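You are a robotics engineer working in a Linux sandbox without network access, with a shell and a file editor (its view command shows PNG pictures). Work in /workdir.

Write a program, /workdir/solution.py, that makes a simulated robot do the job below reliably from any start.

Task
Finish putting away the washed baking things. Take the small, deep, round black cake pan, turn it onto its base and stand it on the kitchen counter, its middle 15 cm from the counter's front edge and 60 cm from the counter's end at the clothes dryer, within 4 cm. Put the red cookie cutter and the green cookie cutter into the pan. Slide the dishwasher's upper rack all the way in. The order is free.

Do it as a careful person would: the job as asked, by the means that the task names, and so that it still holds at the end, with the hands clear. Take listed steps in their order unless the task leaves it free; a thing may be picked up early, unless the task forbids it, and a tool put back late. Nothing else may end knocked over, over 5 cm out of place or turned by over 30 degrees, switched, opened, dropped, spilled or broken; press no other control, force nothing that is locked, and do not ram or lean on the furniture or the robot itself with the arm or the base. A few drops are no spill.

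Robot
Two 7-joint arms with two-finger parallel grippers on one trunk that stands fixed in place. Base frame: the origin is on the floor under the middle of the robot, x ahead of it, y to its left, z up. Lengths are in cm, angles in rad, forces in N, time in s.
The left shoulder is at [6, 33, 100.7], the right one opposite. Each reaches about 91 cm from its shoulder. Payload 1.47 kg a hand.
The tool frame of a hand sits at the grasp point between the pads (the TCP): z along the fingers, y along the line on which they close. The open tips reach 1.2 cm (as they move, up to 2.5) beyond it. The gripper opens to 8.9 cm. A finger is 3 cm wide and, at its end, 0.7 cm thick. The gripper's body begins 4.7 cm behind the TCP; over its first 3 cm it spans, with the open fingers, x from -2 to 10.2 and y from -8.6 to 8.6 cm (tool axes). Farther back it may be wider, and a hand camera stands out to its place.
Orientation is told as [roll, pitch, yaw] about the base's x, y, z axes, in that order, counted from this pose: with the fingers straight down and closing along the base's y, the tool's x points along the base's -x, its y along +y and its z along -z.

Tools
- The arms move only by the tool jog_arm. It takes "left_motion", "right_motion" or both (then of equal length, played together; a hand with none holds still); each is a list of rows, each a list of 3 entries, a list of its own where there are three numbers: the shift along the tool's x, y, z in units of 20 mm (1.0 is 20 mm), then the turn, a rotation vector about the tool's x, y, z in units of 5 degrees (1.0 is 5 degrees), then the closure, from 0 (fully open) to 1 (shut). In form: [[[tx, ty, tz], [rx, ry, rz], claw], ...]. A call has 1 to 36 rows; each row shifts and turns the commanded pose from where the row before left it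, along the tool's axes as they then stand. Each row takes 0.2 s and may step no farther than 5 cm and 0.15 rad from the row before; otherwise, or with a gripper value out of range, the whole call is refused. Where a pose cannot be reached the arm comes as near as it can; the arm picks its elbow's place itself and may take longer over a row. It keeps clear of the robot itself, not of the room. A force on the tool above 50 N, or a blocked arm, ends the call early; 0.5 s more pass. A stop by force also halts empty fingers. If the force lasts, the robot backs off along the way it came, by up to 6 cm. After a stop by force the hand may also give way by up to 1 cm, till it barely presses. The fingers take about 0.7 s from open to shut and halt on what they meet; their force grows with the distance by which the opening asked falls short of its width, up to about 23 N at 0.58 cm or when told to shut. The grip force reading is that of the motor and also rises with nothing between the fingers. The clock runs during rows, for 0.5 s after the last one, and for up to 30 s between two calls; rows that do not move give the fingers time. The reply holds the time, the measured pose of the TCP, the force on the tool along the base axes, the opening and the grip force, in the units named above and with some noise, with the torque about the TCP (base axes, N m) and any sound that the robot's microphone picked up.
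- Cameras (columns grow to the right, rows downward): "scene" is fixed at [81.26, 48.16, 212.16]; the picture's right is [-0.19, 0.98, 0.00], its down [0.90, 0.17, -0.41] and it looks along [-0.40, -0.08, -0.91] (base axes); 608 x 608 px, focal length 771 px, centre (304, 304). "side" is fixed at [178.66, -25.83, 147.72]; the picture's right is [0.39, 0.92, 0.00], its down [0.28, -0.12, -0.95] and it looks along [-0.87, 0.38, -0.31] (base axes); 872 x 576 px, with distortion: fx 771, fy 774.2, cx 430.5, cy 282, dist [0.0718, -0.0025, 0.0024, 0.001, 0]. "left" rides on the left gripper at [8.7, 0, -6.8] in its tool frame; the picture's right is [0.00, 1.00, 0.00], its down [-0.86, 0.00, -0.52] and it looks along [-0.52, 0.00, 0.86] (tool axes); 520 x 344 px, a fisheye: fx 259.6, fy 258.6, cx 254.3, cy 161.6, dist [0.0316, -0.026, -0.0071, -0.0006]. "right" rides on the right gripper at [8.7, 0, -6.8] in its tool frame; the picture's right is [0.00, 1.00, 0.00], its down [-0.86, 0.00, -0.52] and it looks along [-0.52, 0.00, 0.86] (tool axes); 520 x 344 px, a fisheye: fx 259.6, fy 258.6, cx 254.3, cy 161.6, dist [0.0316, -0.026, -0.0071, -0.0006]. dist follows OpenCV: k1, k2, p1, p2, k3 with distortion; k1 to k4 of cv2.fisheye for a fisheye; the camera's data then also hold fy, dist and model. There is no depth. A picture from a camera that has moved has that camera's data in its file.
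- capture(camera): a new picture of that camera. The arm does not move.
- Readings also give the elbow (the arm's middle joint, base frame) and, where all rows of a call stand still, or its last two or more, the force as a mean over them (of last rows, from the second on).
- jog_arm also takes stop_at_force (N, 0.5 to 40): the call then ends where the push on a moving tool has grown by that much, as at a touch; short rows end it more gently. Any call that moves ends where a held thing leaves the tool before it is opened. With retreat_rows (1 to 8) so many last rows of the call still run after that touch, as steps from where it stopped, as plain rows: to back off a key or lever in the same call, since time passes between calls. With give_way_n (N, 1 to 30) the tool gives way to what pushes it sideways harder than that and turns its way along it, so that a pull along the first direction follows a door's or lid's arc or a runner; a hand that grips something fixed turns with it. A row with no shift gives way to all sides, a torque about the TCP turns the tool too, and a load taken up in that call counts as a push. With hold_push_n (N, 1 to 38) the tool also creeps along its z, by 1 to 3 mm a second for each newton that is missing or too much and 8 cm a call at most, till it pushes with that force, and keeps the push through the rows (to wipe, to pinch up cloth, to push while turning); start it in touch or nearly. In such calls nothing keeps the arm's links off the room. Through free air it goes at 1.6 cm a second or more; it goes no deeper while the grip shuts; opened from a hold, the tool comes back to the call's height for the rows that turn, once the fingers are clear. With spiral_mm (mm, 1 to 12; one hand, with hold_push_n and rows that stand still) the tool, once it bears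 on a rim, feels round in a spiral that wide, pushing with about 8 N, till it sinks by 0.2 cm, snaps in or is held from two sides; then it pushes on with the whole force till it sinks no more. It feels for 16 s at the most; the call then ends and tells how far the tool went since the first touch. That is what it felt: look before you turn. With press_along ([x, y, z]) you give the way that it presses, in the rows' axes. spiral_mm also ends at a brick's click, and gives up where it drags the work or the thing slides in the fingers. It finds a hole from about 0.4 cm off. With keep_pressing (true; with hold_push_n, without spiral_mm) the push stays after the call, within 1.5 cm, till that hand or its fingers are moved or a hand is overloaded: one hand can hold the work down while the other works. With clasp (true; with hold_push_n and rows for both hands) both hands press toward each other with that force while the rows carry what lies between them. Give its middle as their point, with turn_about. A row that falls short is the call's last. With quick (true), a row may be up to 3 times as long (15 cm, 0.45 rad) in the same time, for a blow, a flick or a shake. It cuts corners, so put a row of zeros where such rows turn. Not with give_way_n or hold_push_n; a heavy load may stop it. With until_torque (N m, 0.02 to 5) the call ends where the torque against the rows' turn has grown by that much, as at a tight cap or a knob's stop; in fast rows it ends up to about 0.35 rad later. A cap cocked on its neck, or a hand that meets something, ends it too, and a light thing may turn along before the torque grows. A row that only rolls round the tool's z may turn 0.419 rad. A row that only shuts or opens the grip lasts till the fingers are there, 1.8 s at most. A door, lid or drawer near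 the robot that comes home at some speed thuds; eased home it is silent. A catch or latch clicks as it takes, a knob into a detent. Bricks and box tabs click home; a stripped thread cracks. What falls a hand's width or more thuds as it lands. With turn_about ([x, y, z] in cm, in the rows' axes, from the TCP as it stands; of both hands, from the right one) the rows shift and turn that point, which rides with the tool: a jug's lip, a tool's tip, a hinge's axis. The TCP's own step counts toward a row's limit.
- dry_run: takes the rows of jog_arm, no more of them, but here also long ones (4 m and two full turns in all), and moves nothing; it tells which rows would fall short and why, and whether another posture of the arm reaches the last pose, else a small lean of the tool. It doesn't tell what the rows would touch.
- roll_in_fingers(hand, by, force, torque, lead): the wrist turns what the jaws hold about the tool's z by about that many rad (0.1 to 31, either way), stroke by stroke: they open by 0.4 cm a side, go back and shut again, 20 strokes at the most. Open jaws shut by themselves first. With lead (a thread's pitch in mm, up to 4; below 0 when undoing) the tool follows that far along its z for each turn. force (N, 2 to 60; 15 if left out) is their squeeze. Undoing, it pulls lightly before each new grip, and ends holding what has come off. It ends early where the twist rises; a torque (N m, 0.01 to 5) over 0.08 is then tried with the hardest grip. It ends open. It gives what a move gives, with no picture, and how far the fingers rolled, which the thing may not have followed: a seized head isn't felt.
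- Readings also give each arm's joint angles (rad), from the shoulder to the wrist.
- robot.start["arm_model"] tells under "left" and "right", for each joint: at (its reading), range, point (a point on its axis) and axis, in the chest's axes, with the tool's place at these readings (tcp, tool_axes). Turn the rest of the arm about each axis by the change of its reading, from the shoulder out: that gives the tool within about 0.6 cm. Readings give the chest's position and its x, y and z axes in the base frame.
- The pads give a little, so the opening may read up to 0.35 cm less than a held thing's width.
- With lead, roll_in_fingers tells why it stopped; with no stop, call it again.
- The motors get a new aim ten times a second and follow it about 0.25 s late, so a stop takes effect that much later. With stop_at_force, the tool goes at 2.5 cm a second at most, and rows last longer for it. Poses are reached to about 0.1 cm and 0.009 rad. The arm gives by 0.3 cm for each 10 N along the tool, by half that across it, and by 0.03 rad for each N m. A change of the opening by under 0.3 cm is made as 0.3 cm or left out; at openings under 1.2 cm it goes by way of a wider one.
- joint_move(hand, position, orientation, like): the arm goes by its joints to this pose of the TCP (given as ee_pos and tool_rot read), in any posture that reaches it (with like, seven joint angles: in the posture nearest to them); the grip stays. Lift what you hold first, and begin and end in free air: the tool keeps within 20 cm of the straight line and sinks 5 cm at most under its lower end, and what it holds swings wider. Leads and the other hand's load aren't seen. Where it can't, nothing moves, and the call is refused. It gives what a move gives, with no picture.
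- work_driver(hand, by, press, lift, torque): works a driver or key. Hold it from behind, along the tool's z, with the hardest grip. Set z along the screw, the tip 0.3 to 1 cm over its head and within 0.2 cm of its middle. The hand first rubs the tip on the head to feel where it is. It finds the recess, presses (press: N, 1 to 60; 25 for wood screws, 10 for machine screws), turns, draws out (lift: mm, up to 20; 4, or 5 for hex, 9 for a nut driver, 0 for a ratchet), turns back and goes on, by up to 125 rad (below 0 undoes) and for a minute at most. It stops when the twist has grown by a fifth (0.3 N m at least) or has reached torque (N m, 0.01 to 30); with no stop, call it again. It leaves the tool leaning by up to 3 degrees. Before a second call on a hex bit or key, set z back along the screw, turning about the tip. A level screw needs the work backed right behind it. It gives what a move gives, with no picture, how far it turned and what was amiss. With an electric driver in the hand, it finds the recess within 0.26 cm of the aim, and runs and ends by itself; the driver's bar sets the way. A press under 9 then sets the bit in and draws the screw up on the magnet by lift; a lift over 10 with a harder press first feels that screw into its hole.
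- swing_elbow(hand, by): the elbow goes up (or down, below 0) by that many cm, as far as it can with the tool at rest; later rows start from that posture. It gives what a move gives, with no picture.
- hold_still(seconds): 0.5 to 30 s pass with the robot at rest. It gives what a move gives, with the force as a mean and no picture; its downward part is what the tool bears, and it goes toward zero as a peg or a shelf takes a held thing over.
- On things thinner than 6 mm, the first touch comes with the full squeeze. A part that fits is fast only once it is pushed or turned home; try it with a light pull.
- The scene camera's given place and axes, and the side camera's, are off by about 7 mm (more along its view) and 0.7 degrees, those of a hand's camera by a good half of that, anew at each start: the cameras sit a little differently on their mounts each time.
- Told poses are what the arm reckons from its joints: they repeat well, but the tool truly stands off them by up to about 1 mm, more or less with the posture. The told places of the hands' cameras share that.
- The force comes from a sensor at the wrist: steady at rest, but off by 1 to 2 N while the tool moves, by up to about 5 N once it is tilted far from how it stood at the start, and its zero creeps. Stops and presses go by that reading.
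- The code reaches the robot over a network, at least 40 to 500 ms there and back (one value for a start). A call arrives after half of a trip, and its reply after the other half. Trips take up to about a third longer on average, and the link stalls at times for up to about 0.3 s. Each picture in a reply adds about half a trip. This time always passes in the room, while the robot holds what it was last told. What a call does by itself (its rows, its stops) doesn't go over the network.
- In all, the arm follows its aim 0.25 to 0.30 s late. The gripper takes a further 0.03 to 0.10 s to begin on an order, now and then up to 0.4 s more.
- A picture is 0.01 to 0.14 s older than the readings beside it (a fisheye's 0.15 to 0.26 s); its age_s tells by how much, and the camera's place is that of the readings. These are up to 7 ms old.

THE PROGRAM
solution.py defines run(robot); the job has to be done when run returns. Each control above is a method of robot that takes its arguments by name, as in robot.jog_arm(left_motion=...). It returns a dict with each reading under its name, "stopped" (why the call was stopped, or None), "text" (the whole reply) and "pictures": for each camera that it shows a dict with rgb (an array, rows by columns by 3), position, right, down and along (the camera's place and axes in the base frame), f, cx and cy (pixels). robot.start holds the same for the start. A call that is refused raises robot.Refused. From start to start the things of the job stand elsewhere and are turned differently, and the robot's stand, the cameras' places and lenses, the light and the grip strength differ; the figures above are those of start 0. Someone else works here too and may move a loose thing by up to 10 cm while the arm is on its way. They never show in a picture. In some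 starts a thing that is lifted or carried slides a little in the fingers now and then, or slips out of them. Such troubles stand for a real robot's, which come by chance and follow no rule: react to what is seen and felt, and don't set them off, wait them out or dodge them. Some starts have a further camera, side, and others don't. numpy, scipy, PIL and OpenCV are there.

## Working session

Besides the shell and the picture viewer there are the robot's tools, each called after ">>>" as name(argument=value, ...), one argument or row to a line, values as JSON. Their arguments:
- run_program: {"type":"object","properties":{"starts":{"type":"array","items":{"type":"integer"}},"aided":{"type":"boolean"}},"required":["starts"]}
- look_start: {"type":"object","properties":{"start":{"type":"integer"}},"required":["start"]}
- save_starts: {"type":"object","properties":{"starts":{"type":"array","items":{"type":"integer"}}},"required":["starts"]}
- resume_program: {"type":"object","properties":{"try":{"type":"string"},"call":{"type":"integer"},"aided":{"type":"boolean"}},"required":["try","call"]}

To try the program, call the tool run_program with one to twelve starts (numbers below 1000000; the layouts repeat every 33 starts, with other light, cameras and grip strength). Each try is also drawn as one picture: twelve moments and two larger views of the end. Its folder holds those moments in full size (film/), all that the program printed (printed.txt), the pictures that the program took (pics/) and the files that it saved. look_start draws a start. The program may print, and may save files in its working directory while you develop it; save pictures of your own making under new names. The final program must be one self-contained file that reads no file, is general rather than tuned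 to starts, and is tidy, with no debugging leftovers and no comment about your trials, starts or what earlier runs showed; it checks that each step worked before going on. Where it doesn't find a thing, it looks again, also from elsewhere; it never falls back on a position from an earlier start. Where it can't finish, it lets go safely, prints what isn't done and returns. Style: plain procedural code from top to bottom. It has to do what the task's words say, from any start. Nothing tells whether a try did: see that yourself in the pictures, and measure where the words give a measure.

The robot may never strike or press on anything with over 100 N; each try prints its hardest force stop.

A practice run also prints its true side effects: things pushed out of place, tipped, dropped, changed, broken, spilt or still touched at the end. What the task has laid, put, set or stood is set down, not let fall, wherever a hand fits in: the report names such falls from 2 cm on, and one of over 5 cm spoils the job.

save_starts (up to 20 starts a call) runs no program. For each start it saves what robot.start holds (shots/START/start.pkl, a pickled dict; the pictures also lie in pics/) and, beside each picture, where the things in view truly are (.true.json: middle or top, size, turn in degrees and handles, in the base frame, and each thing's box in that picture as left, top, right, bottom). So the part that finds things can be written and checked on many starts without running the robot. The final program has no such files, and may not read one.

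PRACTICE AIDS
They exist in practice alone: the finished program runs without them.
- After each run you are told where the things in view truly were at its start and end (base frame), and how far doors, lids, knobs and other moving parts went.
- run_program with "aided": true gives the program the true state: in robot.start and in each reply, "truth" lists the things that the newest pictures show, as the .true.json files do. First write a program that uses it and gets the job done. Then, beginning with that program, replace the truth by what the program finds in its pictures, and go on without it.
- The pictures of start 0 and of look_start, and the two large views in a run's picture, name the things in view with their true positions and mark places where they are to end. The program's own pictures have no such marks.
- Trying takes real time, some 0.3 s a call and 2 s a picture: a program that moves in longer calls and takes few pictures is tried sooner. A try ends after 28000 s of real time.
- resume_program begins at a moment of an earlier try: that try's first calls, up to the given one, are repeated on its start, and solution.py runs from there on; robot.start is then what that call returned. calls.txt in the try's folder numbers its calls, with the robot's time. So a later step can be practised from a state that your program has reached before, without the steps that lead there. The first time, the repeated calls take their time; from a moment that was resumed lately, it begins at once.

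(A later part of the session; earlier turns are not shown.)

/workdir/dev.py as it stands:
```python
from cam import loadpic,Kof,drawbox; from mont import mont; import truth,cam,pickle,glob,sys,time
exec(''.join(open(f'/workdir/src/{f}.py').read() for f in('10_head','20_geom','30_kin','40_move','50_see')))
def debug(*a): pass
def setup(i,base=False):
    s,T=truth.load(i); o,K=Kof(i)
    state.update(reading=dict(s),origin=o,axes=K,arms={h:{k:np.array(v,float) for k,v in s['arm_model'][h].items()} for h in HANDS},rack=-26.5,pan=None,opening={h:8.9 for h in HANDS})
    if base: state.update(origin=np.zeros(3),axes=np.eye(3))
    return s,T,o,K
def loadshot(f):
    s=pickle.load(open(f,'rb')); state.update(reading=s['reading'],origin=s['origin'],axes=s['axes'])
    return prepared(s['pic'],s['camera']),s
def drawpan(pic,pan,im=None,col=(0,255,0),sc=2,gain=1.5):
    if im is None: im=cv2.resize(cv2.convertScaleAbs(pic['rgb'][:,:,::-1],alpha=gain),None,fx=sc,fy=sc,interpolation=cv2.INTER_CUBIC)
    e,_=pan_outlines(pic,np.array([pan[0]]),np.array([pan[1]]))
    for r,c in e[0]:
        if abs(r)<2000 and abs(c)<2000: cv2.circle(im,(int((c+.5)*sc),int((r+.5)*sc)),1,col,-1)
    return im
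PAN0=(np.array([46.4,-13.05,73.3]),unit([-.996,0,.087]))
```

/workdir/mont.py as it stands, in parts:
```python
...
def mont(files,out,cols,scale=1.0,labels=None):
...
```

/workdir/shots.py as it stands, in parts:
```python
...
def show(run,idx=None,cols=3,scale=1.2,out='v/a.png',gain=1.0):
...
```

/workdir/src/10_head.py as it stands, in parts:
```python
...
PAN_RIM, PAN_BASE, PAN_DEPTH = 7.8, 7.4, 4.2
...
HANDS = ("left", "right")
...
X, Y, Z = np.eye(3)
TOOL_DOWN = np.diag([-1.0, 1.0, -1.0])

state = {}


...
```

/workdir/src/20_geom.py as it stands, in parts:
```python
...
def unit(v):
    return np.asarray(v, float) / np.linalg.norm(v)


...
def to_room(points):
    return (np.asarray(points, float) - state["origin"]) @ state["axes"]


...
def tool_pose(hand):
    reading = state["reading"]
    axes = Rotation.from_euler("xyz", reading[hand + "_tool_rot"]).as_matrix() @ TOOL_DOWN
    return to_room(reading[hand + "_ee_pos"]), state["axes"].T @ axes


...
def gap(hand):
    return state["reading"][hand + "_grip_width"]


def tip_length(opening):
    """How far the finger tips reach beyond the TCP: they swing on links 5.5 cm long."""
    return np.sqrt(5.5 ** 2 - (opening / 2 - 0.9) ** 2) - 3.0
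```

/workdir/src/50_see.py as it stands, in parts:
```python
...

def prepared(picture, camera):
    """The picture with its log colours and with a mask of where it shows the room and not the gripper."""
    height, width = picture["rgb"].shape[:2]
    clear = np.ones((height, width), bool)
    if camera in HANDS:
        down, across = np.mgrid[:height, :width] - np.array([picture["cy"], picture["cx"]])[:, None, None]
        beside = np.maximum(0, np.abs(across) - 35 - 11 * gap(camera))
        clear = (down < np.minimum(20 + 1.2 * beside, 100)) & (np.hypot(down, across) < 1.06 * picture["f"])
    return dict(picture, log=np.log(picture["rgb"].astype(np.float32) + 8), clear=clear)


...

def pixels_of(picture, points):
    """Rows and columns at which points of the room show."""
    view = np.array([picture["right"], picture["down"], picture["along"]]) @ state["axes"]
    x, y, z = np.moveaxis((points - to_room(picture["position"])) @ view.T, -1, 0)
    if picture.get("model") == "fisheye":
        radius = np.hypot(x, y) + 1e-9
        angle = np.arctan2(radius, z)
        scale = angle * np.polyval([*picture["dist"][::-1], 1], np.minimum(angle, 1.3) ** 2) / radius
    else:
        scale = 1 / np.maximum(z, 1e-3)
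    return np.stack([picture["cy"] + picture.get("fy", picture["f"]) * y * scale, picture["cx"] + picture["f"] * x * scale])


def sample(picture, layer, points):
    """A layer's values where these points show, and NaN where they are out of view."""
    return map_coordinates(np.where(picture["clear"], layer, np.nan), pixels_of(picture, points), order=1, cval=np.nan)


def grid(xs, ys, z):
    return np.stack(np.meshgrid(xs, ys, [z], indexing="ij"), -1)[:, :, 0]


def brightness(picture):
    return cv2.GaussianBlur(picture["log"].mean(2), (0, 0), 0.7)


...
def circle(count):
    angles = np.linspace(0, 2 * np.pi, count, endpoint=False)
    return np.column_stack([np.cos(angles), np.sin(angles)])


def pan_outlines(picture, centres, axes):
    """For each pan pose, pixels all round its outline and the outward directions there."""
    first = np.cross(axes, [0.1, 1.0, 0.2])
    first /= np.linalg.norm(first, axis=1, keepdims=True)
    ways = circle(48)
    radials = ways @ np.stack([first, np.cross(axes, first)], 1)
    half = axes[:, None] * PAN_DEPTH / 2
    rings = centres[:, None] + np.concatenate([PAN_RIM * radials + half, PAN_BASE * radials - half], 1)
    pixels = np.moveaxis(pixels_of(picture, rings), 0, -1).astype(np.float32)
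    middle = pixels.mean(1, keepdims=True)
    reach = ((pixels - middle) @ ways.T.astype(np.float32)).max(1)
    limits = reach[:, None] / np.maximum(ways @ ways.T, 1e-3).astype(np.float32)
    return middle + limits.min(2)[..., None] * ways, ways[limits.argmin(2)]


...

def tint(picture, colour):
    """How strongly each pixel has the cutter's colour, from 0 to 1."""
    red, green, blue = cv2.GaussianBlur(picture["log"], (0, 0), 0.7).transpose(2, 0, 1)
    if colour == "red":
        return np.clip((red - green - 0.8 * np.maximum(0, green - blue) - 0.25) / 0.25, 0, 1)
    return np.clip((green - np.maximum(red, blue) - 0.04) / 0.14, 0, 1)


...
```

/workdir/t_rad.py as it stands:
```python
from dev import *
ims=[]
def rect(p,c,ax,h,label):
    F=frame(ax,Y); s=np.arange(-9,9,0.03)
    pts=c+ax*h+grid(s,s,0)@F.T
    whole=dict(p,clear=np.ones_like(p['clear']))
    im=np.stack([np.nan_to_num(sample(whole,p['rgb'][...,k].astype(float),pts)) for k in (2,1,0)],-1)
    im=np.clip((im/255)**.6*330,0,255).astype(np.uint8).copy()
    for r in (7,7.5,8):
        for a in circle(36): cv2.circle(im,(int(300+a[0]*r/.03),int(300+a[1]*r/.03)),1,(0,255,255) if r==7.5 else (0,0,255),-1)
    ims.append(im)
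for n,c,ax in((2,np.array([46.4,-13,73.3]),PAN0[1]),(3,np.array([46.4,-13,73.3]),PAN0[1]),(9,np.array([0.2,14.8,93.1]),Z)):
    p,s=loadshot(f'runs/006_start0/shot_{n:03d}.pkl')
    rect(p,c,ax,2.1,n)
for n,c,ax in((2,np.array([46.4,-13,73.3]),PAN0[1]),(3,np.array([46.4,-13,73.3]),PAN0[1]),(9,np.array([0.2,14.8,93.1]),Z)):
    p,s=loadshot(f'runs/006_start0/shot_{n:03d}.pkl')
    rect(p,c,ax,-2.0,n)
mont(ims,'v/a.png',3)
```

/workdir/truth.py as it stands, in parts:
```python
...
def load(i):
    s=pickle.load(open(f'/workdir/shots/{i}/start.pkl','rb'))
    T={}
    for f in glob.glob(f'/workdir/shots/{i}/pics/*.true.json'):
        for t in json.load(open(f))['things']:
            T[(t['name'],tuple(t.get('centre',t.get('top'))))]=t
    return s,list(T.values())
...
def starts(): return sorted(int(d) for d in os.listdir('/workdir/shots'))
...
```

View /workdir/v/a.png

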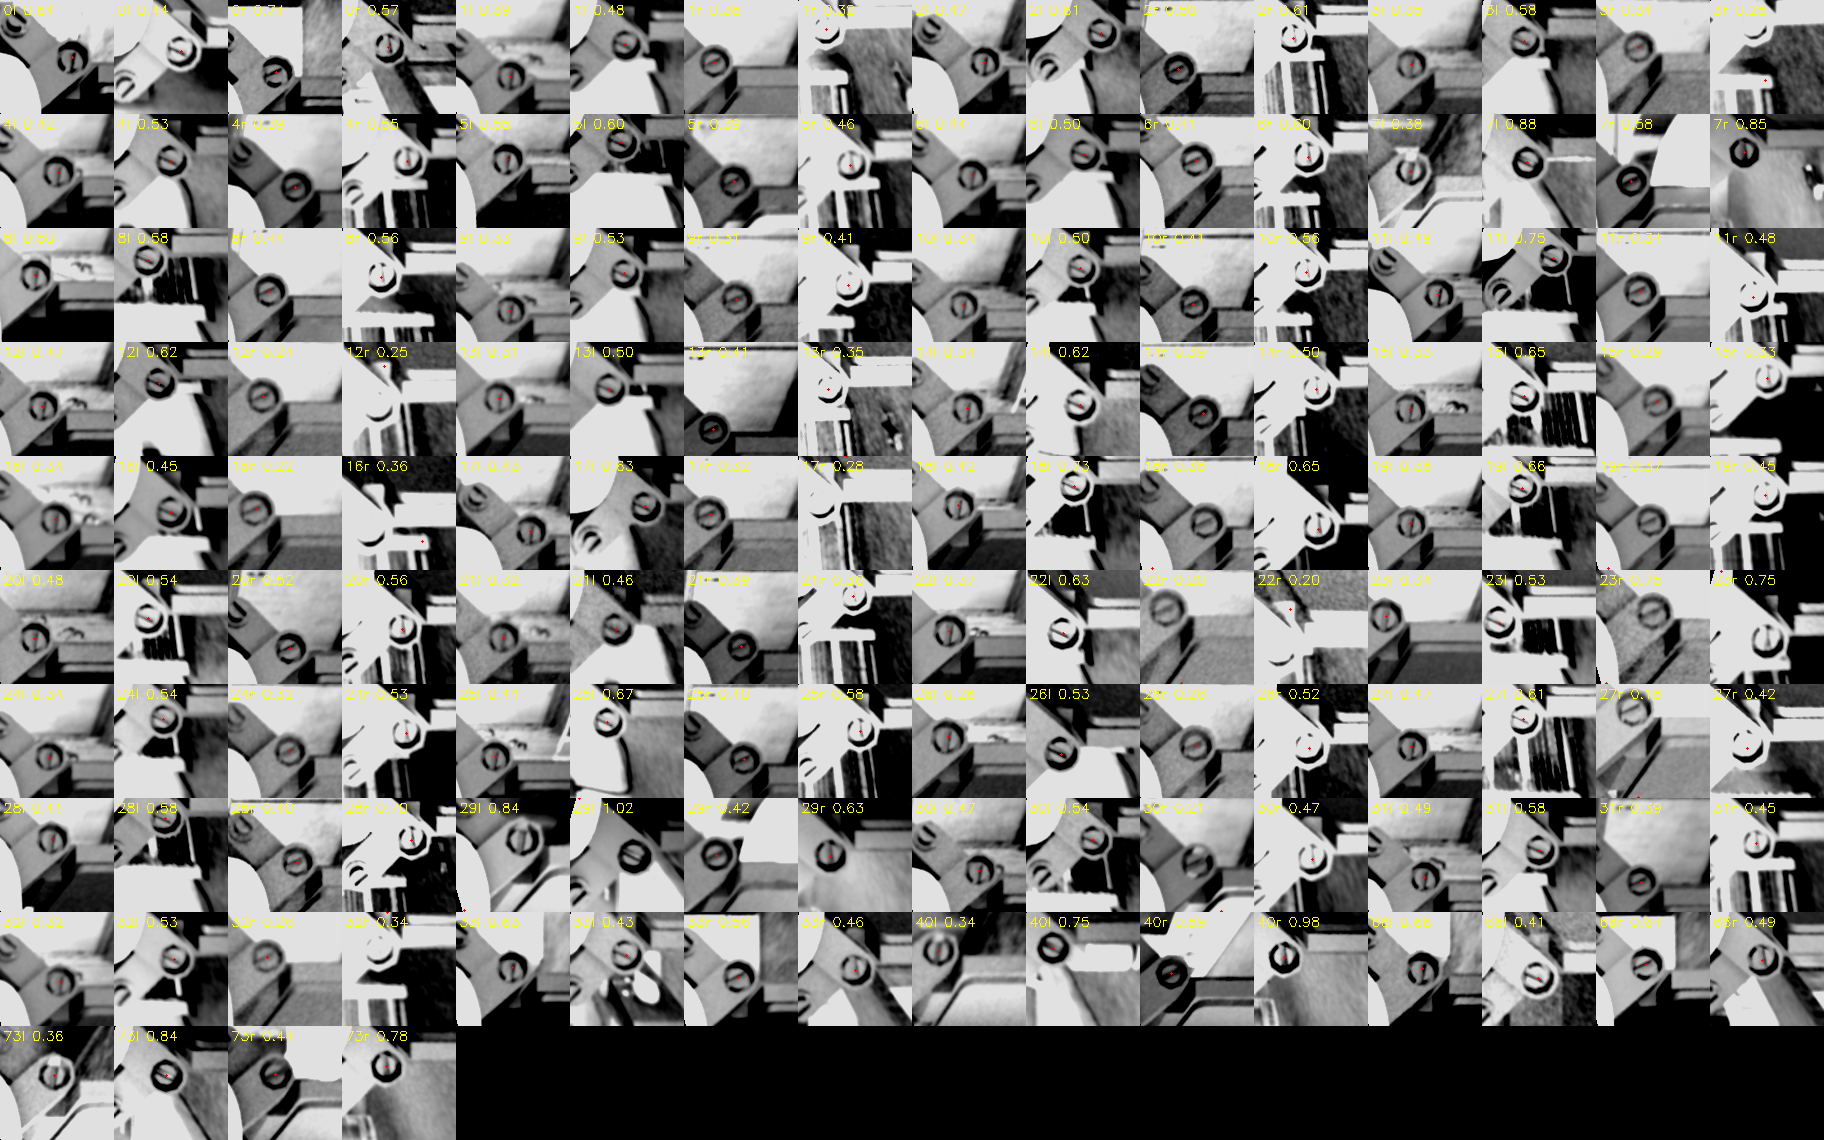

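```bash
cd /workdir && cat > t_fing.py <<'E'
from dev import *
def screws(p,h,S):
    place,axes=tool_pose(h)
    span=np.arange(-1.6,1.6,0.04)
    whole=dict(p,clear=np.ones_like(p['clear']))
    out=[];sc=[]
    for side in (-1,1):
        spots=S*[1,side,1]+grid(span,span,0).reshape(-1,3)[:,[2,0,1]]
        ring=np.column_stack([np.zeros(16),circle(16)])
        inner,groove,outer=(sample(whole,brightness(p),place+(spots[:,None]+r*ring)@axes.T) for r in (0.2,0.34,0.48))
        s=np.nansum(np.clip(np.minimum(inner,outer)-groove,-0.2,0.2),1)/16
        out.append(spots[s.argmax()]); sc.append(s.max())
    return np.array(out),sc
if __name__=='__main__':
  O=[];C=[]
  S=np.array([1.5,5.45,-3.4])
  for i in truth.starts():
    for h in HANDS:
        s,T,o,K=setup(i); p=prepared(s['pictures'][h],h)
        o,sc=screws(p,h,S); O.append(o)
        print(i,h[0],np.round(sc,2),(o[1]-o[0]).round(2)[1:],end=' | ')
  O=np.array(O); print(np.mean(O,0),O.std(0))
  for run,ns in (('006_start0',(2,3,4,7,9,10,11,12)),('007_start9',range(1,22))):
    for n in ns:
        p,s=loadshot(f'runs/{run}/shot_{n:03d}.pkl'); h=s['camera']
        if h=='scene': continue
        g=gap(h); o,sc=screws(p,h,np.array([1.5,g/2+1,tip_length(g)-4.6]))
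        print(run,n,h,g,round(tip_length(g),2),np.round(sc,2),'sep',round(o[1,1]-o[0,1],2),'mid',o.mean(0).round(2),'dz',round(o[1,2]-o[0,2],2))
E
python3 t_fing.py
```

```text
0 l [0.11 0.11] [11.18 -0.12] | 0 r [0.13 0.17] [10.66 -0.08] | 1 l [0.17 0.19] [10.46  0.04] | 1 r [0.19 0.18] [10.38 -0.08] | 2 l [0.19 0.19] [10.5   0.12] | 2 r [0.2  0.18] [10.42  0.04] | 3 l [0.17 0.17] [10.7  0. ] | 3 r [0.18 0.18] [10.7   0.04] | 4 l [0.15 0.14] [11.02 -0.04] | 4 r [0.19 0.17] [10.58 -0.08] | 5 l [0.16 0.17] [10.86  0.  ] | 5 r [0.18 0.18] [10.86  0.08] | 6 l [0.19 0.18] [10.74 -0.04] | 6 r [0.14 0.14] [11.26 -0.04] | 7 l [0.11 0.18] [11.18  0.08] | 7 r [0.2 0.2] [10.5  -0.08] | 8 l [0.17 0.17] [10.9  -0.04] | 8 r [0.19 0.16] [10.94 -0.04] | 9 l [0.18 0.19] [10.3  0. ] | 9 r [0.15 0.16] [10.98 -0.08] | 10 l [0.18 0.18] [10.3   0.08] | 10 r [0.19 0.19] [10.38  0.  ] | 11 l [0.19 0.2 ] [10.3   0.04] | 11 r [0.1  0.07] [11.94  0.84] | 12 l [0.18 0.18] [10.66  0.08] | 12 r [0.05 0.11] [9.86 0.36] | 13 l [0.13 0.15] [11.1  -0.08] | 13 r [0.2  0.18] [10.14  0.04] | 14 l [0.1  0.12] [11.3  -0.08] | 14 r [0.19 0.17] [10.66  0.  ] | 15 l [0.12 0.16] [11.02  0.  ] | 15 r [0.16 0.16] [10.66 -0.08] | 16 l [0.13 0.13] [11.14  0.04] | 16 r [0.05 0.06] [10.82 -1.  ] | 17 l [0.17 0.18] [10.62  0.04] | 17 r [0.14 0.15] [11.06 -0.08] | 18 l [0.17 0.17] [10.82  0.08] | 18 r [0.08 0.05] [12.02  1.64] | 19 l [0.18 0.19] [10.38 -0.08] | 19 r [0.18 0.16] [10.62  0.08] | 20 l [0.17 0.17] [10.78  0.  ] | 20 r [0.18 0.17] [10.82 -0.04] | 21 l [0.13 0.12] [11.14  0.  ] | 21 r [0.2  0.18] [ 9.86 -0.04] | 22 l [0.1  0.11] [11.46  0.  ] | 22 r [0.04 0.06] [10.06  0.04] | 23 l [0.1  0.07] [10.42  0.28] | 23 r [0.05 0.07] [11.62  1.92] | 24 l [0.19 0.19] [10.26  0.04] | 24 r [0.18 0.18] [10.82  0.08] | 25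 l [0.18 0.19] [10.38 -0.04] | 25 r [0.19 0.17] [10.54  0.08] | 26 l [0.04 0.06] [10.78 -0.68] | 26 r [0.07 0.12] [11.46 -0.04] | 27 l [0.19 0.18] [10.58 -0.08] | 27 r [0.03 0.06] [11.86  0.2 ] | 28 l [0.17 0.17] [10.78  0.  ] | 28 r [0.18 0.17] [10.74  0.04] | 29 l [0.09 0.1 ] [9.94 0.44] | 29 r [0.16 0.17] [11.38 -0.04] | 30 l [0.17 0.19] [10.5  0. ] | 30 r [0.04 0.13] [12.66  1.36] | 31 l [0.17 0.18] [10.62  0.04] | 31 r [0.19 0.18] [10.26  0.04] | 32 l [0.16 0.17] [10.7   0.04] | 32 r [0.12 0.15] [11.18 -0.08] | 33 l [0.16 0.14] [10.98  0.  ] | 33 r [0.16 0.14] [11.18  0.08] | 40 l [0.13 0.19] [11.3  0. ] | 40 r [0.19 0.19] [10.9  -0.04] | 66 l [0.09 0.06] [ 8.66 -0.6 ] | 66 r [0.12 0.11] [11.22  0.08] | 73 l [0.11 0.15] [11.38 -0.08] | 73 r [0.15 0.19] [11.14 -0.12] | [[ 1.5        -5.46513514 -3.45621622]
 [ 1.5         5.33594595 -3.39567568]] [[0.         0.49493446 0.40966269]
 [0.         0.40353478 0.41753809]]
006_start0 2 left 3.43 2.44 [0.18 0.18] sep 5.63 mid [ 1.5  0.1 -1.6] dz -0.08
006_start0 3 left 3.43 2.44 [0.16 0.19] sep 5.59 mid [ 1.5   0.08 -1.64] dz -0.08
006_start0 4 left 0.51 2.46 [0.16 0.19] sep 2.63 mid [ 1.5  0.1 -1.6] dz -0.04
006_start0 7 left 0.51 2.46 [0.14 0.11] sep 2.71 mid [ 1.5   0.06 -1.66] dz -0.08
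006_start0 9 left 2.41 2.49 [0.11 0.14] sep 4.57 mid [ 1.5   0.04 -1.59] dz -0.08
006_start0 10 left 7.34 1.75 [0.18 0.16] sep 9.58 mid [ 1.5   0.   -2.27] dz -0.12
006_start0 11 left 4.79 2.29 [0.17 0.17] sep 6.87 mid [ 1.5  -0.04 -1.77] dz -0.12
006_start0 12 left 4.79 2.29 [0.18 0.16] sep 6.91 mid [ 1.5  -0.02 -1.75] dz -0.08
007_start9 1 left 8.88 1.21 [0.17 0.2 ] sep 10.52 mid [ 1.5   0.18 -3.19] dz 0.0
007_start9 2 left 8.85 1.22 [0.19 0.19] sep 10.33 mid [ 1.5   0.18 -3.18] dz 0.0
007_start9 3 left 8.85 1.22 [0.2  0.14] sep 10.37 mid [ 1.5   0.16 -3.38] dz 0.0
007_start9 4 left 8.88 1.21 [0.18 0.19] sep 10.56 mid [ 1.5   0.2  -3.11] dz 0.0
007_start9 5 left 8.88 1.21 [0.17 0.2 ] sep 10.56 mid [ 1.5   0.2  -3.27] dz 0.0
007_start9 6 left 8.85 1.22 [0.16 0.2 ] sep 10.45 mid [ 1.5   0.24 -3.4 ] dz -0.04
007_start9 7 left 8.88 1.21 [0.18 0.2 ] sep 10.52 mid [ 1.5   0.3  -3.27] dz 0.0
007_start9 8 left 8.85 1.22 [0.18 0.2 ] sep 10.53 mid [ 1.5   0.28 -3.2 ] dz -0.04
007_start9 9 left 8.88 1.21 [0.05 0.2 ] sep 9.8 mid [ 1.5   0.58 -3.17] dz 0.04
007_start9 10 left 8.88 1.21 [0.02 0.2 ] sep 9.88 mid [ 1.5   0.58 -2.79] dz -0.8
007_start9 11 left 8.88 1.21 [0.05 0.2 ] sep 9.84 mid [ 1.5   0.6  -3.23] dz 0.08
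007_start9 12 left 8.88 1.21 [0.04 0.19] sep 9.88 mid [ 1.5   0.58 -3.29] dz 0.12
007_start9 13 left 8.88 1.21 [0.18 0.2 ] sep 10.44 mid [ 1.5   0.18 -3.23] dz 0.0
007_start9 14 left 8.88 1.21 [0.17 0.2 ] sep 10.48 mid [ 1.5   0.2  -3.17] dz -0.04
007_start9 15 left 8.88 1.21 [0.17 0.2 ] sep 10.52 mid [ 1.5   0.14 -3.21] dz -0.04
007_start9 16 left 8.85 1.22 [0.19 0.2 ] sep 10.49 mid [ 1.5   0.18 -3.24] dz 0.04
007_start9 17 left 8.88 1.21 [0.18 0.2 ] sep 10.48 mid [ 1.5   0.24 -3.29] dz 0.04
007_start9 18 left 8.88 1.21 [0.03 0.2 ] sep 10.48 mid [ 1.5   0.28 -3.19] dz 0.0
007_start9 19 left 8.88 1.21 [0.05 0.2 ] sep 10.52 mid [ 1.5   0.26 -3.23] dz 0.0
007_start9 20 left 8.85 1.22 [0.15 0.2 ] sep 10.45 mid [ 1.5   0.32 -3.18] dz 0.0
007_start9 21 left 8.85 1.22 [0.19 0.16] sep 10.49 mid [ 1.5   0.3  -3.18] dz 0.0
```

```bash
cd /workdir && python3 - <<'E'
s=open('src/50_see.py').read()
a=s.index('def prepared'); b=s.index('def pixels_of')
new='''def camera_axes(picture):
    return state["axes"].T @ np.column_stack([picture["right"], picture["down"], picture["along"]])


def prepared(picture, camera):
    """The picture with its log colours, the camera's true place and a mask of where no gripper shows."""
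    height, width = picture["rgb"].shape[:2]
    picture = dict(picture, log=np.log(picture["rgb"].astype(np.float32) + 8), clear=np.ones((height, width), bool))
    if camera in HANDS:
        if camera not in state["mounts"]:
            measure_mount(picture, camera)
        error = state["axes"] @ camera_axes(picture) @ state["mounts"].get(camera, np.zeros(3))
        down, across = np.mgrid[:height, :width] - np.array([picture["cy"], picture["cx"]])[:, None, None]
        beside = np.maximum(0, np.abs(across) - 35 - 11 * gap(camera))
        clear = (down < np.minimum(25 + 1.2 * beside, 100)) & (np.hypot(down, across) < 1.06 * picture["f"])
        picture.update(position=picture["position"] + error, clear=clear)
    return picture


def look(camera):
    return prepared(state["robot"].capture(camera=camera)["pictures"][camera], camera)


def measure_mount(picture, hand):
    """Notes how far a hand's camera sits off its told place, from where the fingers' two screws show."""
    axes = camera_axes(picture) @ CAMERA_AXES.T
    screw = np.array([1.5, gap(hand) / 2 + 1.0, tip_length(gap(hand)) - 4.62]) - CAMERA
    span = np.arange(-1.6, 1.6, 0.04)
    window, ring = grid(span, span, 0).reshape(-1, 3)[:, [2, 0, 1]], np.column_stack([np.zeros(16), circle(16)])
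    seen = []
    for side in (-1, 1):
        spots = screw * [1, side, 1] + window
        head, groove, wide_groove, link = (
            sample(picture, brightness(picture), to_room(picture["position"]) + (spots[:, None] + radius * ring) @ axes.T)
            for radius in (0.2, 0.33, 0.39, 0.52))
        scores = np.nansum(np.clip(np.minimum(head, link) - np.minimum(groove, wide_groove), -0.2, 0.2), 1) / len(ring)
        state.setdefault('dbg2', []).append(round(float(scores.max()), 2))
        if scores.max() > 0.12:
            seen.append(spots[scores.argmax()])
    if len(seen) == 2 and abs(seen[0][2] - seen[1][2]) < 0.2:
        scale = (seen[1][1] - seen[0][1]) / (2 * screw[1])
        state["mounts"][hand] = (screw * [1, 0, 1] - np.mean(seen, 0) / scale) @ CAMERA_AXES


'''
s=s[:a]+new+s[b:]
s=s.replace('''    view = np.array([picture["right"], picture["down"], picture["along"]]) @ state["axes"]
    x, y, z = np.moveaxis((points - to_room(picture["position"])) @ view.T, -1, 0)''','''    x, y, z = np.moveaxis((points - to_room(picture["position"])) @ camera_axes(picture), -1, 0)''')
open('src/50_see.py','w').write(s)
s=open('src/10_head.py').read()
s=s.replace('''TOOL_DOWN = np.diag([-1.0, 1.0, -1.0])
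''','''TOOL_DOWN = np.diag([-1.0, 1.0, -1.0])
CAMERA = np.array([8.66, 0.0, -6.82])   # a hand's camera and its right, down and along, in the tool's frame
CAMERA_AXES = np.array([[0, -0.857, -0.515], [1, 0, 0], [0, -0.515, 0.857]])
''')
open('src/10_head.py','w').write(s)
s=open('dev.py').read()
s=s.replace("rack=-26.5,","rack=-26.5,mounts={},").replace("s=pickle.load(open(f,'rb')); state.update(","s=pickle.load(open(f,'rb')); state.setdefault('mounts',{}); state.update(")
open('dev.py','w').write(s)
E
cat > t_fing.py <<'E'
from dev import *
M=[];C=[]
for i in truth.starts():
    s,T,o,K=setup(i)
    for h in HANDS:
        state['dbg2']=[]
        p=prepared(s['pictures'][h],h); m=state['mounts'].get(h)
        print(i,h[0],state['dbg2'],None if m is None else m.round(2),end=' | ')
        if m is not None: M.append(m)
        C.append(np.r_[(to_room(s['pictures'][h]['position'])-tool_pose(h)[0])@tool_pose(h)[1],(tool_pose(h)[1].T@camera_axes(p))[:,2]])
print(len(M),np.mean(M,0),np.std(M,0),np.mean(C,0),np.std(C,0))
for run,ns in (('006_start0',(2,3,4,7,9,10,11,12)),('007_start9',range(1,22,2))):
    for n in ns:
        state['mounts']={}
        p,s=loadshot(f'runs/{run}/shot_{n:03d}.pkl'); print(run,n,gap('left'),state['mounts'])
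E
python3 t_fing.py
```

```text
0 l [0.19, 0.19] [-0.    0.4  -0.36] | 0 r [0.18, 0.19] [-0.16 -0.14 -0.08] | 1 l [0.18, 0.2] [-0.21 -0.04 -0.36] | 1 r [0.2, 0.19] [ 0.25 -0.55  0.27] | 2 l [0.19, 0.2] [ 0.18  0.25 -0.79] | 2 r [0.2, 0.19] [-0.   -0.35  0.05] | 3 l [0.19, 0.19] [ 0.18 -0.13  0.16] | 3 r [0.19, 0.19] [ 0.67 -0.17  0.02] | 4 l [0.19, 0.18] [ 0.06  0.21 -0.1 ] | 4 r [0.2, 0.18] [-0.1   0.19 -0.58] | 5 l [0.2, 0.2] [ 0.48  0.01 -0.02] | 5 r [0.2, 0.19] [-0.12  0.   -0.  ] | 6 l [0.19, 0.19] [ 0.12  0.14 -0.34] | 6 r [0.19, 0.19] [0.33 0.23 0.06] | 7 l [0.13, 0.2] [0.08 0.07 0.29] | 7 r [0.2, 0.2] [ 0.14 -0.38  0.16] | 8 l [0.2, 0.19] [ 0.5  -0.21  0.4 ] | 8 r [0.2, 0.19] [ 0.06 -0.18  0.25] | 9 l [0.19, 0.19] [-0.25 -0.05 -0.45] | 9 r [0.19, 0.18] [-0.14  0.08  0.02] | 10 l [0.19, 0.19] [-0.06 -0.05 -0.39] | 10 r [0.2, 0.19] [-0.1  -0.1  -0.42] | 11 l [0.19, 0.2] [ 0.34  0.1  -0.92] | 11 r [0.19, 0.19] [-0.19  0.11  0.5 ] | 12 l [0.2, 0.19] [ 0.02 -0.16 -0.  ] | 12 r [0.18, 0.18] [-0.13  0.14  0.76] | 13 l [0.18, 0.19] [ 0.1  -0.05  0.34] | 13 r [0.2, 0.19] [-0.38 -0.61  0.15] | 14 l [0.18, 0.19] [-0.17  0.21  0.1 ] | 14 r [0.2, 0.18] [-0.06  0.04 -0.55] | 15 l [0.18, 0.2] [-0.06 -0.03  0.3 ] | 15 r [0.17, 0.18] [ 0.37  0.09 -0.36] | 16 l [0.18, 0.18] [-0.04  0.18  0.01] | 16 r [0.17, 0.16] [-0.2   0.08  1.13] | 17 l [0.18, 0.19] [-0.18  0.36 -0.75] | 17 r [0.18, 0.19] [ 0.18 -0.36  0.75] | 18 l [0.19, 0.19] [ 0.55 -0.1   0.01] | 18 r [0.19, 0.18] [-0.3   0.4   0.01] | 19 l [0.19, 0.2] [ 0.13 -0.38 -0.12] | 19 r [0.19, 0.18] [ 0.06 -0.09 -0.33] | 20 l [0.19, 0.18] [-0.14 -0.24  0.35] | 20 r [0.2, 0.2] [-0.42  0.17 -0.33] | 21 l [0.17, 0.17] [-0.23  0.13  0.28] | 21 r [0.19, 0.19] [ 0.15 -0.29 -0.8 ] | 22 l [0.19, 0.18] [-0.19 -0.    0.59] | 22 r [0.09, 0.15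] None | 23 l [0.2, 0.17] [ 0.19 -0.23  1.16] | 23 r [0.17, 0.15] [-0.02  0.44  0.52] | 24 l [0.19, 0.2] [ 0.06 -0.13 -0.37] | 24 r [0.2, 0.19] [-0.04  0.19 -0.41] | 25 l [0.19, 0.19] [-0.   -0.32 -0.  ] | 25 r [0.2, 0.19] [-0.14  0.09 -0.51] | 26 l [0.17, 0.17] [-0.22  0.18  0.91] | 26 r [0.19, 0.19] [-0.19  0.32  0.24] | 27 l [0.2, 0.19] [ 0.2  -0.18  0.09] | 27 r [0.08, 0.11] None | 28 l [0.18, 0.19] [ 0.74  0.05 -0.03] | 28 r [0.2, 0.19] [ 0.08  0.31 -0.62] | 29 l [0.14, 0.2] [0.13 0.41 0.22] | 29 r [0.2, 0.19] [-0.04 -0.03  0.73] | 30 l [0.19, 0.19] [-0.04  0.08 -0.77] | 30 r [0.08, 0.18] None | 31 l [0.19, 0.19] [-0.37  0.03 -0.36] | 31 r [0.19, 0.19] [-0.32 -0.3  -0.21] | 32 l [0.17, 0.19] [-0.14  0.13 -0.37] | 32 r [0.18, 0.18] [ 0.43 -0.04  0.47] | 33 l [0.19, 0.19] [ 0.18  0.1  -0.11] | 33 r [0.19, 0.19] [-0.18  0.14  0.02] | 40 l [0.14, 0.2] [ 0.51 -0.25  0.8 ] | 40 r [0.2, 0.2] [ 0.06 -0.28  0.52] | 66 l [0.18, 0.19] [-0.15  0.3   0.27] | 66 r [0.18, 0.19] [0.16 0.13 0.19] | 73 l [0.13, 0.2] [0.27 0.17 0.12] | 73 r [0.18, 0.2] [0.41 0.04 0.28] | 71 [0.03747253 0.00342978 0.02439958] [0.24996062 0.22768302 0.45549534] [ 8.65701947e+00 -2.38494442e-02 -6.81146208e+00 -5.17271776e-01
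  2.84224569e-05  8.55832827e-01] [0.05192    0.04769174 0.02546495 0.00085442 0.0009027  0.00052135]
006_start0 2 3.43 {'left': array([-1.27587535e-15,  4.64383192e-01, -1.84478472e-01])}
006_start0 3 3.43 {'left': array([-1.27587535e-15,  4.54519171e-01, -1.68063975e-01])}
006_start0 4 0.51 {'left': array([-0.09261993,  0.57139336,  0.0748678 ])}
006_start0 7 0.51 {'left': array([-0.01852399,  0.5618535 ,  0.09074285])}
006_start0 9 2.41 {'left': array([-0.03793548,  0.4948189 , -0.10608132])}
006_start0 10 7.34 {'left': array([-1.74643925e-15,  3.72866588e-01, -3.86400979e-01])}
006_start0 11 4.79 {'left': array([-0.01942775,  0.41952797, -0.30046245])}
006_start0 12 4.79 {'left': array([-0.03907914,  0.39994386, -0.34557493])}
007_start9 1 8.88 {'left': array([-0.24916031, -0.06025644, -0.43020114])}
007_start9 3 8.85 {'left': array([-0.27098943, -0.07751604, -0.45845083])}
007_start9 5 8.88 {'left': array([-0.24916031, -0.04956331, -0.44799534])}
007_start9 7 8.88 {'left': array([-0.31264368, -0.05580194, -0.49289673])}
007_start9 9 8.88 {}
007_start9 11 8.88 {}
007_start9 13 8.88 {'left': array([-0.22927203, -0.07727014, -0.45717198])}
007_start9 15 8.88 {'left': array([-0.22927203, -0.06653604, -0.47503436])}
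007_start9 17 8.88 {'left': array([-0.25107692, -0.09441471, -0.4843503 ])}
007_start9 19 8.88 {}
007_start9 21 8.85 {'left': array([-0.25110897, -0.10546295, -0.46782089])}
```

```bash
cd /workdir && sed -i 's/        if camera not in state\["mounts"\]:/        if camera not in state["mounts"] and gap(camera) > 3:/' src/50_see.py && sed -i 's/^ims=\[\]$/ims=[]; state["mounts"]={"left":np.array([0,.4,-.36])}/' t_rad.py && python3 t_rad.py
```

```text
(no output)
```

View /workdir/v/a.png

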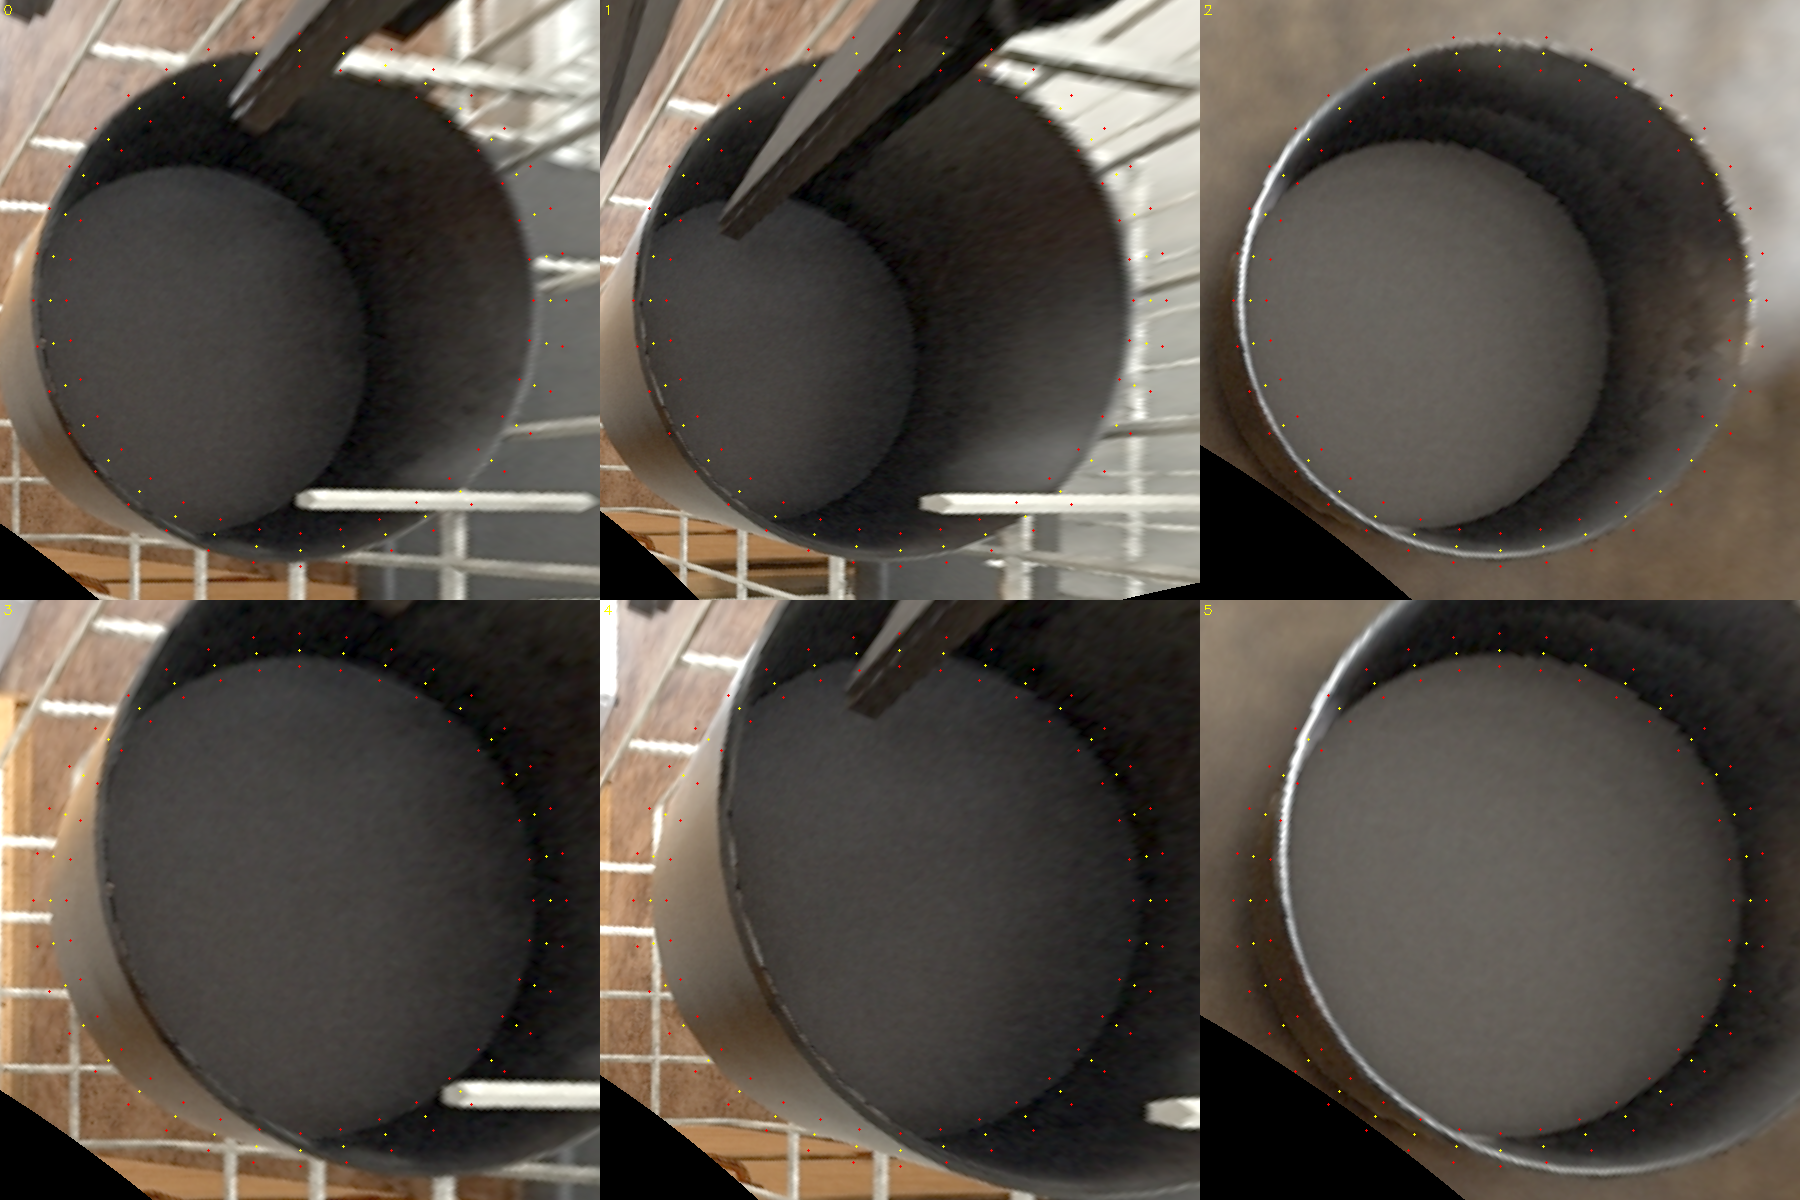

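```bash
cd /workdir && sed -i 's/^PAN_RIM, PAN_BASE, PAN_DEPTH = .*/PAN_RIM, PAN_BASE, PAN_DEPTH = 7.7, 7.35, 4.2/' src/10_head.py && python3 - <<'E'
s=open('src/50_see.py').read()
a=s.index('def pan_outlines'); b=s.index('def tint')
new='''def pan_edges(picture, centres, axes):
    """For each pan pose: pixels on its outline and on its floor's edge, the way to their brighter side, and which show."""
    first = np.cross(axes, [0.1, 1.0, 0.2])
    first /= np.linalg.norm(first, axis=1, keepdims=True)
    ways = circle(40)
    radials = ways @ np.stack([first, np.cross(axes, first)], 1)
    top, bottom = (centres[:, None] + side * axes[:, None] * PAN_DEPTH / 2 for side in (1, -1))
    rim, floor = top + PAN_RIM * radials, bottom + PAN_BASE * radials
    pixels = np.moveaxis(pixels_of(picture, np.concatenate([rim, floor], 1)), 0, -1)
    middle = pixels.mean(1, keepdims=True)
    limits = ((pixels - middle) @ ways.T).max(1)[:, None] / np.maximum(ways @ ways.T, 1e-3)
    outline, outward = middle + limits.min(2)[..., None] * ways, ways[limits.argmin(2)]

    floor_edge = pixels[:, len(ways):]
    inward = floor_edge.mean(1, keepdims=True) - floor_edge
    inward /= np.linalg.norm(inward, axis=2, keepdims=True) + 1e-9
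    sight = to_room(picture["position"]) - floor
    height = np.maximum(1e-3, np.sum(sight * axes[:, None], 2, keepdims=True))
    shows = np.linalg.norm(floor + sight * PAN_DEPTH / height - top, axis=2) < PAN_RIM - 0.4
    return np.concatenate([outline, floor_edge], 1), np.concatenate([outward, inward], 1), np.hstack([shows | True, shows])


def pan_scores(pictures, centres, axes, blur):
    """How well each pan pose fits the pictures, when these are blurred by so many cm."""
    scores = 0
    for picture in pictures:
        width = max(1.5, blur * picture["f"] / np.linalg.norm(centres.mean(0) - to_room(picture["position"])))
        layer = np.where(picture["clear"], cv2.GaussianBlur(picture["log"][..., 0], (0, 0), width / 2), np.nan)
        edge, brighter, shows = pan_edges(picture, centres, axes)
        bright, dark = (map_coordinates(layer, np.moveaxis(edge + side * width * brighter, -1, 0), order=1, cval=np.nan)
                        for side in (1, -1))
        scores = scores + 2 * np.nansum(np.tanh((bright - dark) / 0.4) * shows, 1) / shows.shape[1]
    return scores / len(pictures)


def fit_pan(pictures, pan, spread, sway):
    """The pan's pose near the given one that fits the pictures best, and the score of that fit.

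    The search spreads by so many cm along the room's axes, and sways the pan's axis by so many rad.
    """
    random = np.random.default_rng(0)
    guess, scale = np.concatenate(pan), np.concatenate([spread, [sway] * 3])
    mean, covariance = np.zeros(6), np.eye(6)
    for blur in np.geomspace(0.6, 0.12, 12):
        offsets = random.multivariate_normal(mean, covariance, 500)
        centres, axes = np.split(guess + offsets * scale, 2, axis=1)
        axes /= np.linalg.norm(axes, axis=1, keepdims=True)
        scores = pan_scores(pictures, centres, axes, blur)
        best = np.argsort(0.01 * np.sum(offsets ** 2, 1) - scores)[:40]
        mean, covariance = offsets[best].mean(0), 0.3 * covariance + np.cov(offsets[best].T)
    return (centres[best].mean(0), unit(axes[best].mean(0))), scores[best].mean()


'''
open('src/50_see.py','w').write(s[:a]+new+s[b:])
s=open('dev.py').read()
s=s.replace("e,_=pan_outlines(pic,np.array([pan[0]]),np.array([pan[1]]))\n    for r,c in e[0]:","e,_,sh=pan_edges(pic,np.array([pan[0]]),np.array([pan[1]]))\n    for r,c in e[0][sh[0]]:")
open('dev.py','w').write(s)
E
cat > t_pan.py <<'E'
from dev import *
ims=[]; state["mounts"]={"left":np.array([0,.4,-.36])}
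rng=np.random.default_rng(1)
for n,true,sp,sw in((2,PAN0,(1.5,1.5,1.5),.1),(3,PAN0,(1.5,1.5,1.5),.1),(9,(np.array([0.2,14.8,93.1]),Z),(2,2,0),0),(7,(np.array([0.2,14.8,96.1]),Z),(1,1,1),0.1)):
    p,s=loadshot(f'runs/006_start0/shot_{n:03d}.pkl')
    tt=[t for t in s['truth'] if t['name']=='cake pan'][0]; print(to_room(tt['centre']),tt['tilt'])
    for rep in range(5):
        t=time.time()
        g=true[0]+rng.normal(size=3)*np.array(sp)*.7,unit(true[1]+rng.normal(size=3)*sw*.7)
        f,sc=fit_pan([p],g,np.array(sp),sw)
        print(n,(g[0]-true[0]).round(1),(f[0]-to_room(tt['centre'])).round(2),f[1].round(3),round(sc,3),round(time.time()-t,2))
    im=drawpan(p,f); ims.append(im)
mont(ims,'v/a.png',2,0.8)
E
python3 t_pan.py
```

```text
[ 46.4 -13.   73.3] 85
2 [0.4 0.9 0.3] [ 0.4   0.   -0.12] [-0.995  0.032  0.092] 0.943 0.19
2 [-0.6  0.6  0.4] [ 0.39  0.   -0.11] [-0.995  0.031  0.091] 0.942 0.17
2 [-0.8 -0.2 -0.5] [ 0.39 -0.02 -0.11] [-0.996  0.028  0.09 ] 0.941 0.12
2 [-0.8 -0.3  0. ] [ 0.4  -0.01 -0.11] [-0.995  0.03   0.092] 0.943 0.15
2 [-2.8 -2.  -0.2] [ 0.38 -0.01 -0.1 ] [-0.996  0.028  0.089] 0.938 0.14
[ 46.4 -13.   73.3] 85
3 [ 2.2 -1.2 -0.4] [ 0.59 -0.04 -0.41] [-0.992  0.004  0.128] 0.822 0.14
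3 [-0.5 -1.7  0.2] [ 0.36 -0.04 -0.2 ] [-0.994  0.     0.105] 0.824 0.15
3 [-0.1 -1.  -0.1] [ 0.33  0.01 -0.21] [-0.995  0.011  0.101] 0.825 0.14
3 [0.6 0.9 0.3] [ 0.39  0.03 -0.27] [-0.994  0.013  0.106] 0.824 0.15
3 [ 0.9 -1.1  1. ] [ 0.47 -0.06 -0.29] [-0.993 -0.003  0.117] 0.825 0.17
[ 0.2 14.8 93.1] 0
9 [0.1 0.4 0. ] [ 0.37 -0.17 -0.  ] [0. 0. 1.] 0.815 0.12
9 [0.3 1.1 0. ] [ 0.36 -0.17 -0.  ] [0. 0. 1.] 0.818 0.17
9 [-1.1  1.1  0. ] [ 0.36 -0.17 -0.  ] [0. 0. 1.] 0.818 0.14
9 [-0.2 -0.6  0. ] [ 0.36 -0.17 -0.  ] [0. 0. 1.] 0.816 0.16
9 [1.2 1.  0. ] [ 0.35 -0.17 -0.  ] [0. 0. 1.] 0.819 0.13
[ 0.  14.7 95.6] 3
7 [ 0.6  0.2 -0.1] [-0.19 -0.37 -0.64] [-0.129  0.071  0.989] 0.5 0.12
7 [-0.1  0.  -1. ] [-0.35 -0.28 -1.19] [-0.164 -0.036  0.986] 0.518 0.12
7 [-0.1  0.5  0.9] [-0.1  -0.14 -0.36] [-0.082 -0.05   0.995] 0.517 0.12
7 [ 1.2 -0.1 -0.5] [-0.31 -0.28 -1.1 ] [-0.165 -0.024  0.986] 0.514 0.14
7 [ 0.   0.  -0.5] [-0.36 -0.28 -1.19] [-0.163 -0.036  0.986] 0.517 0.15
```

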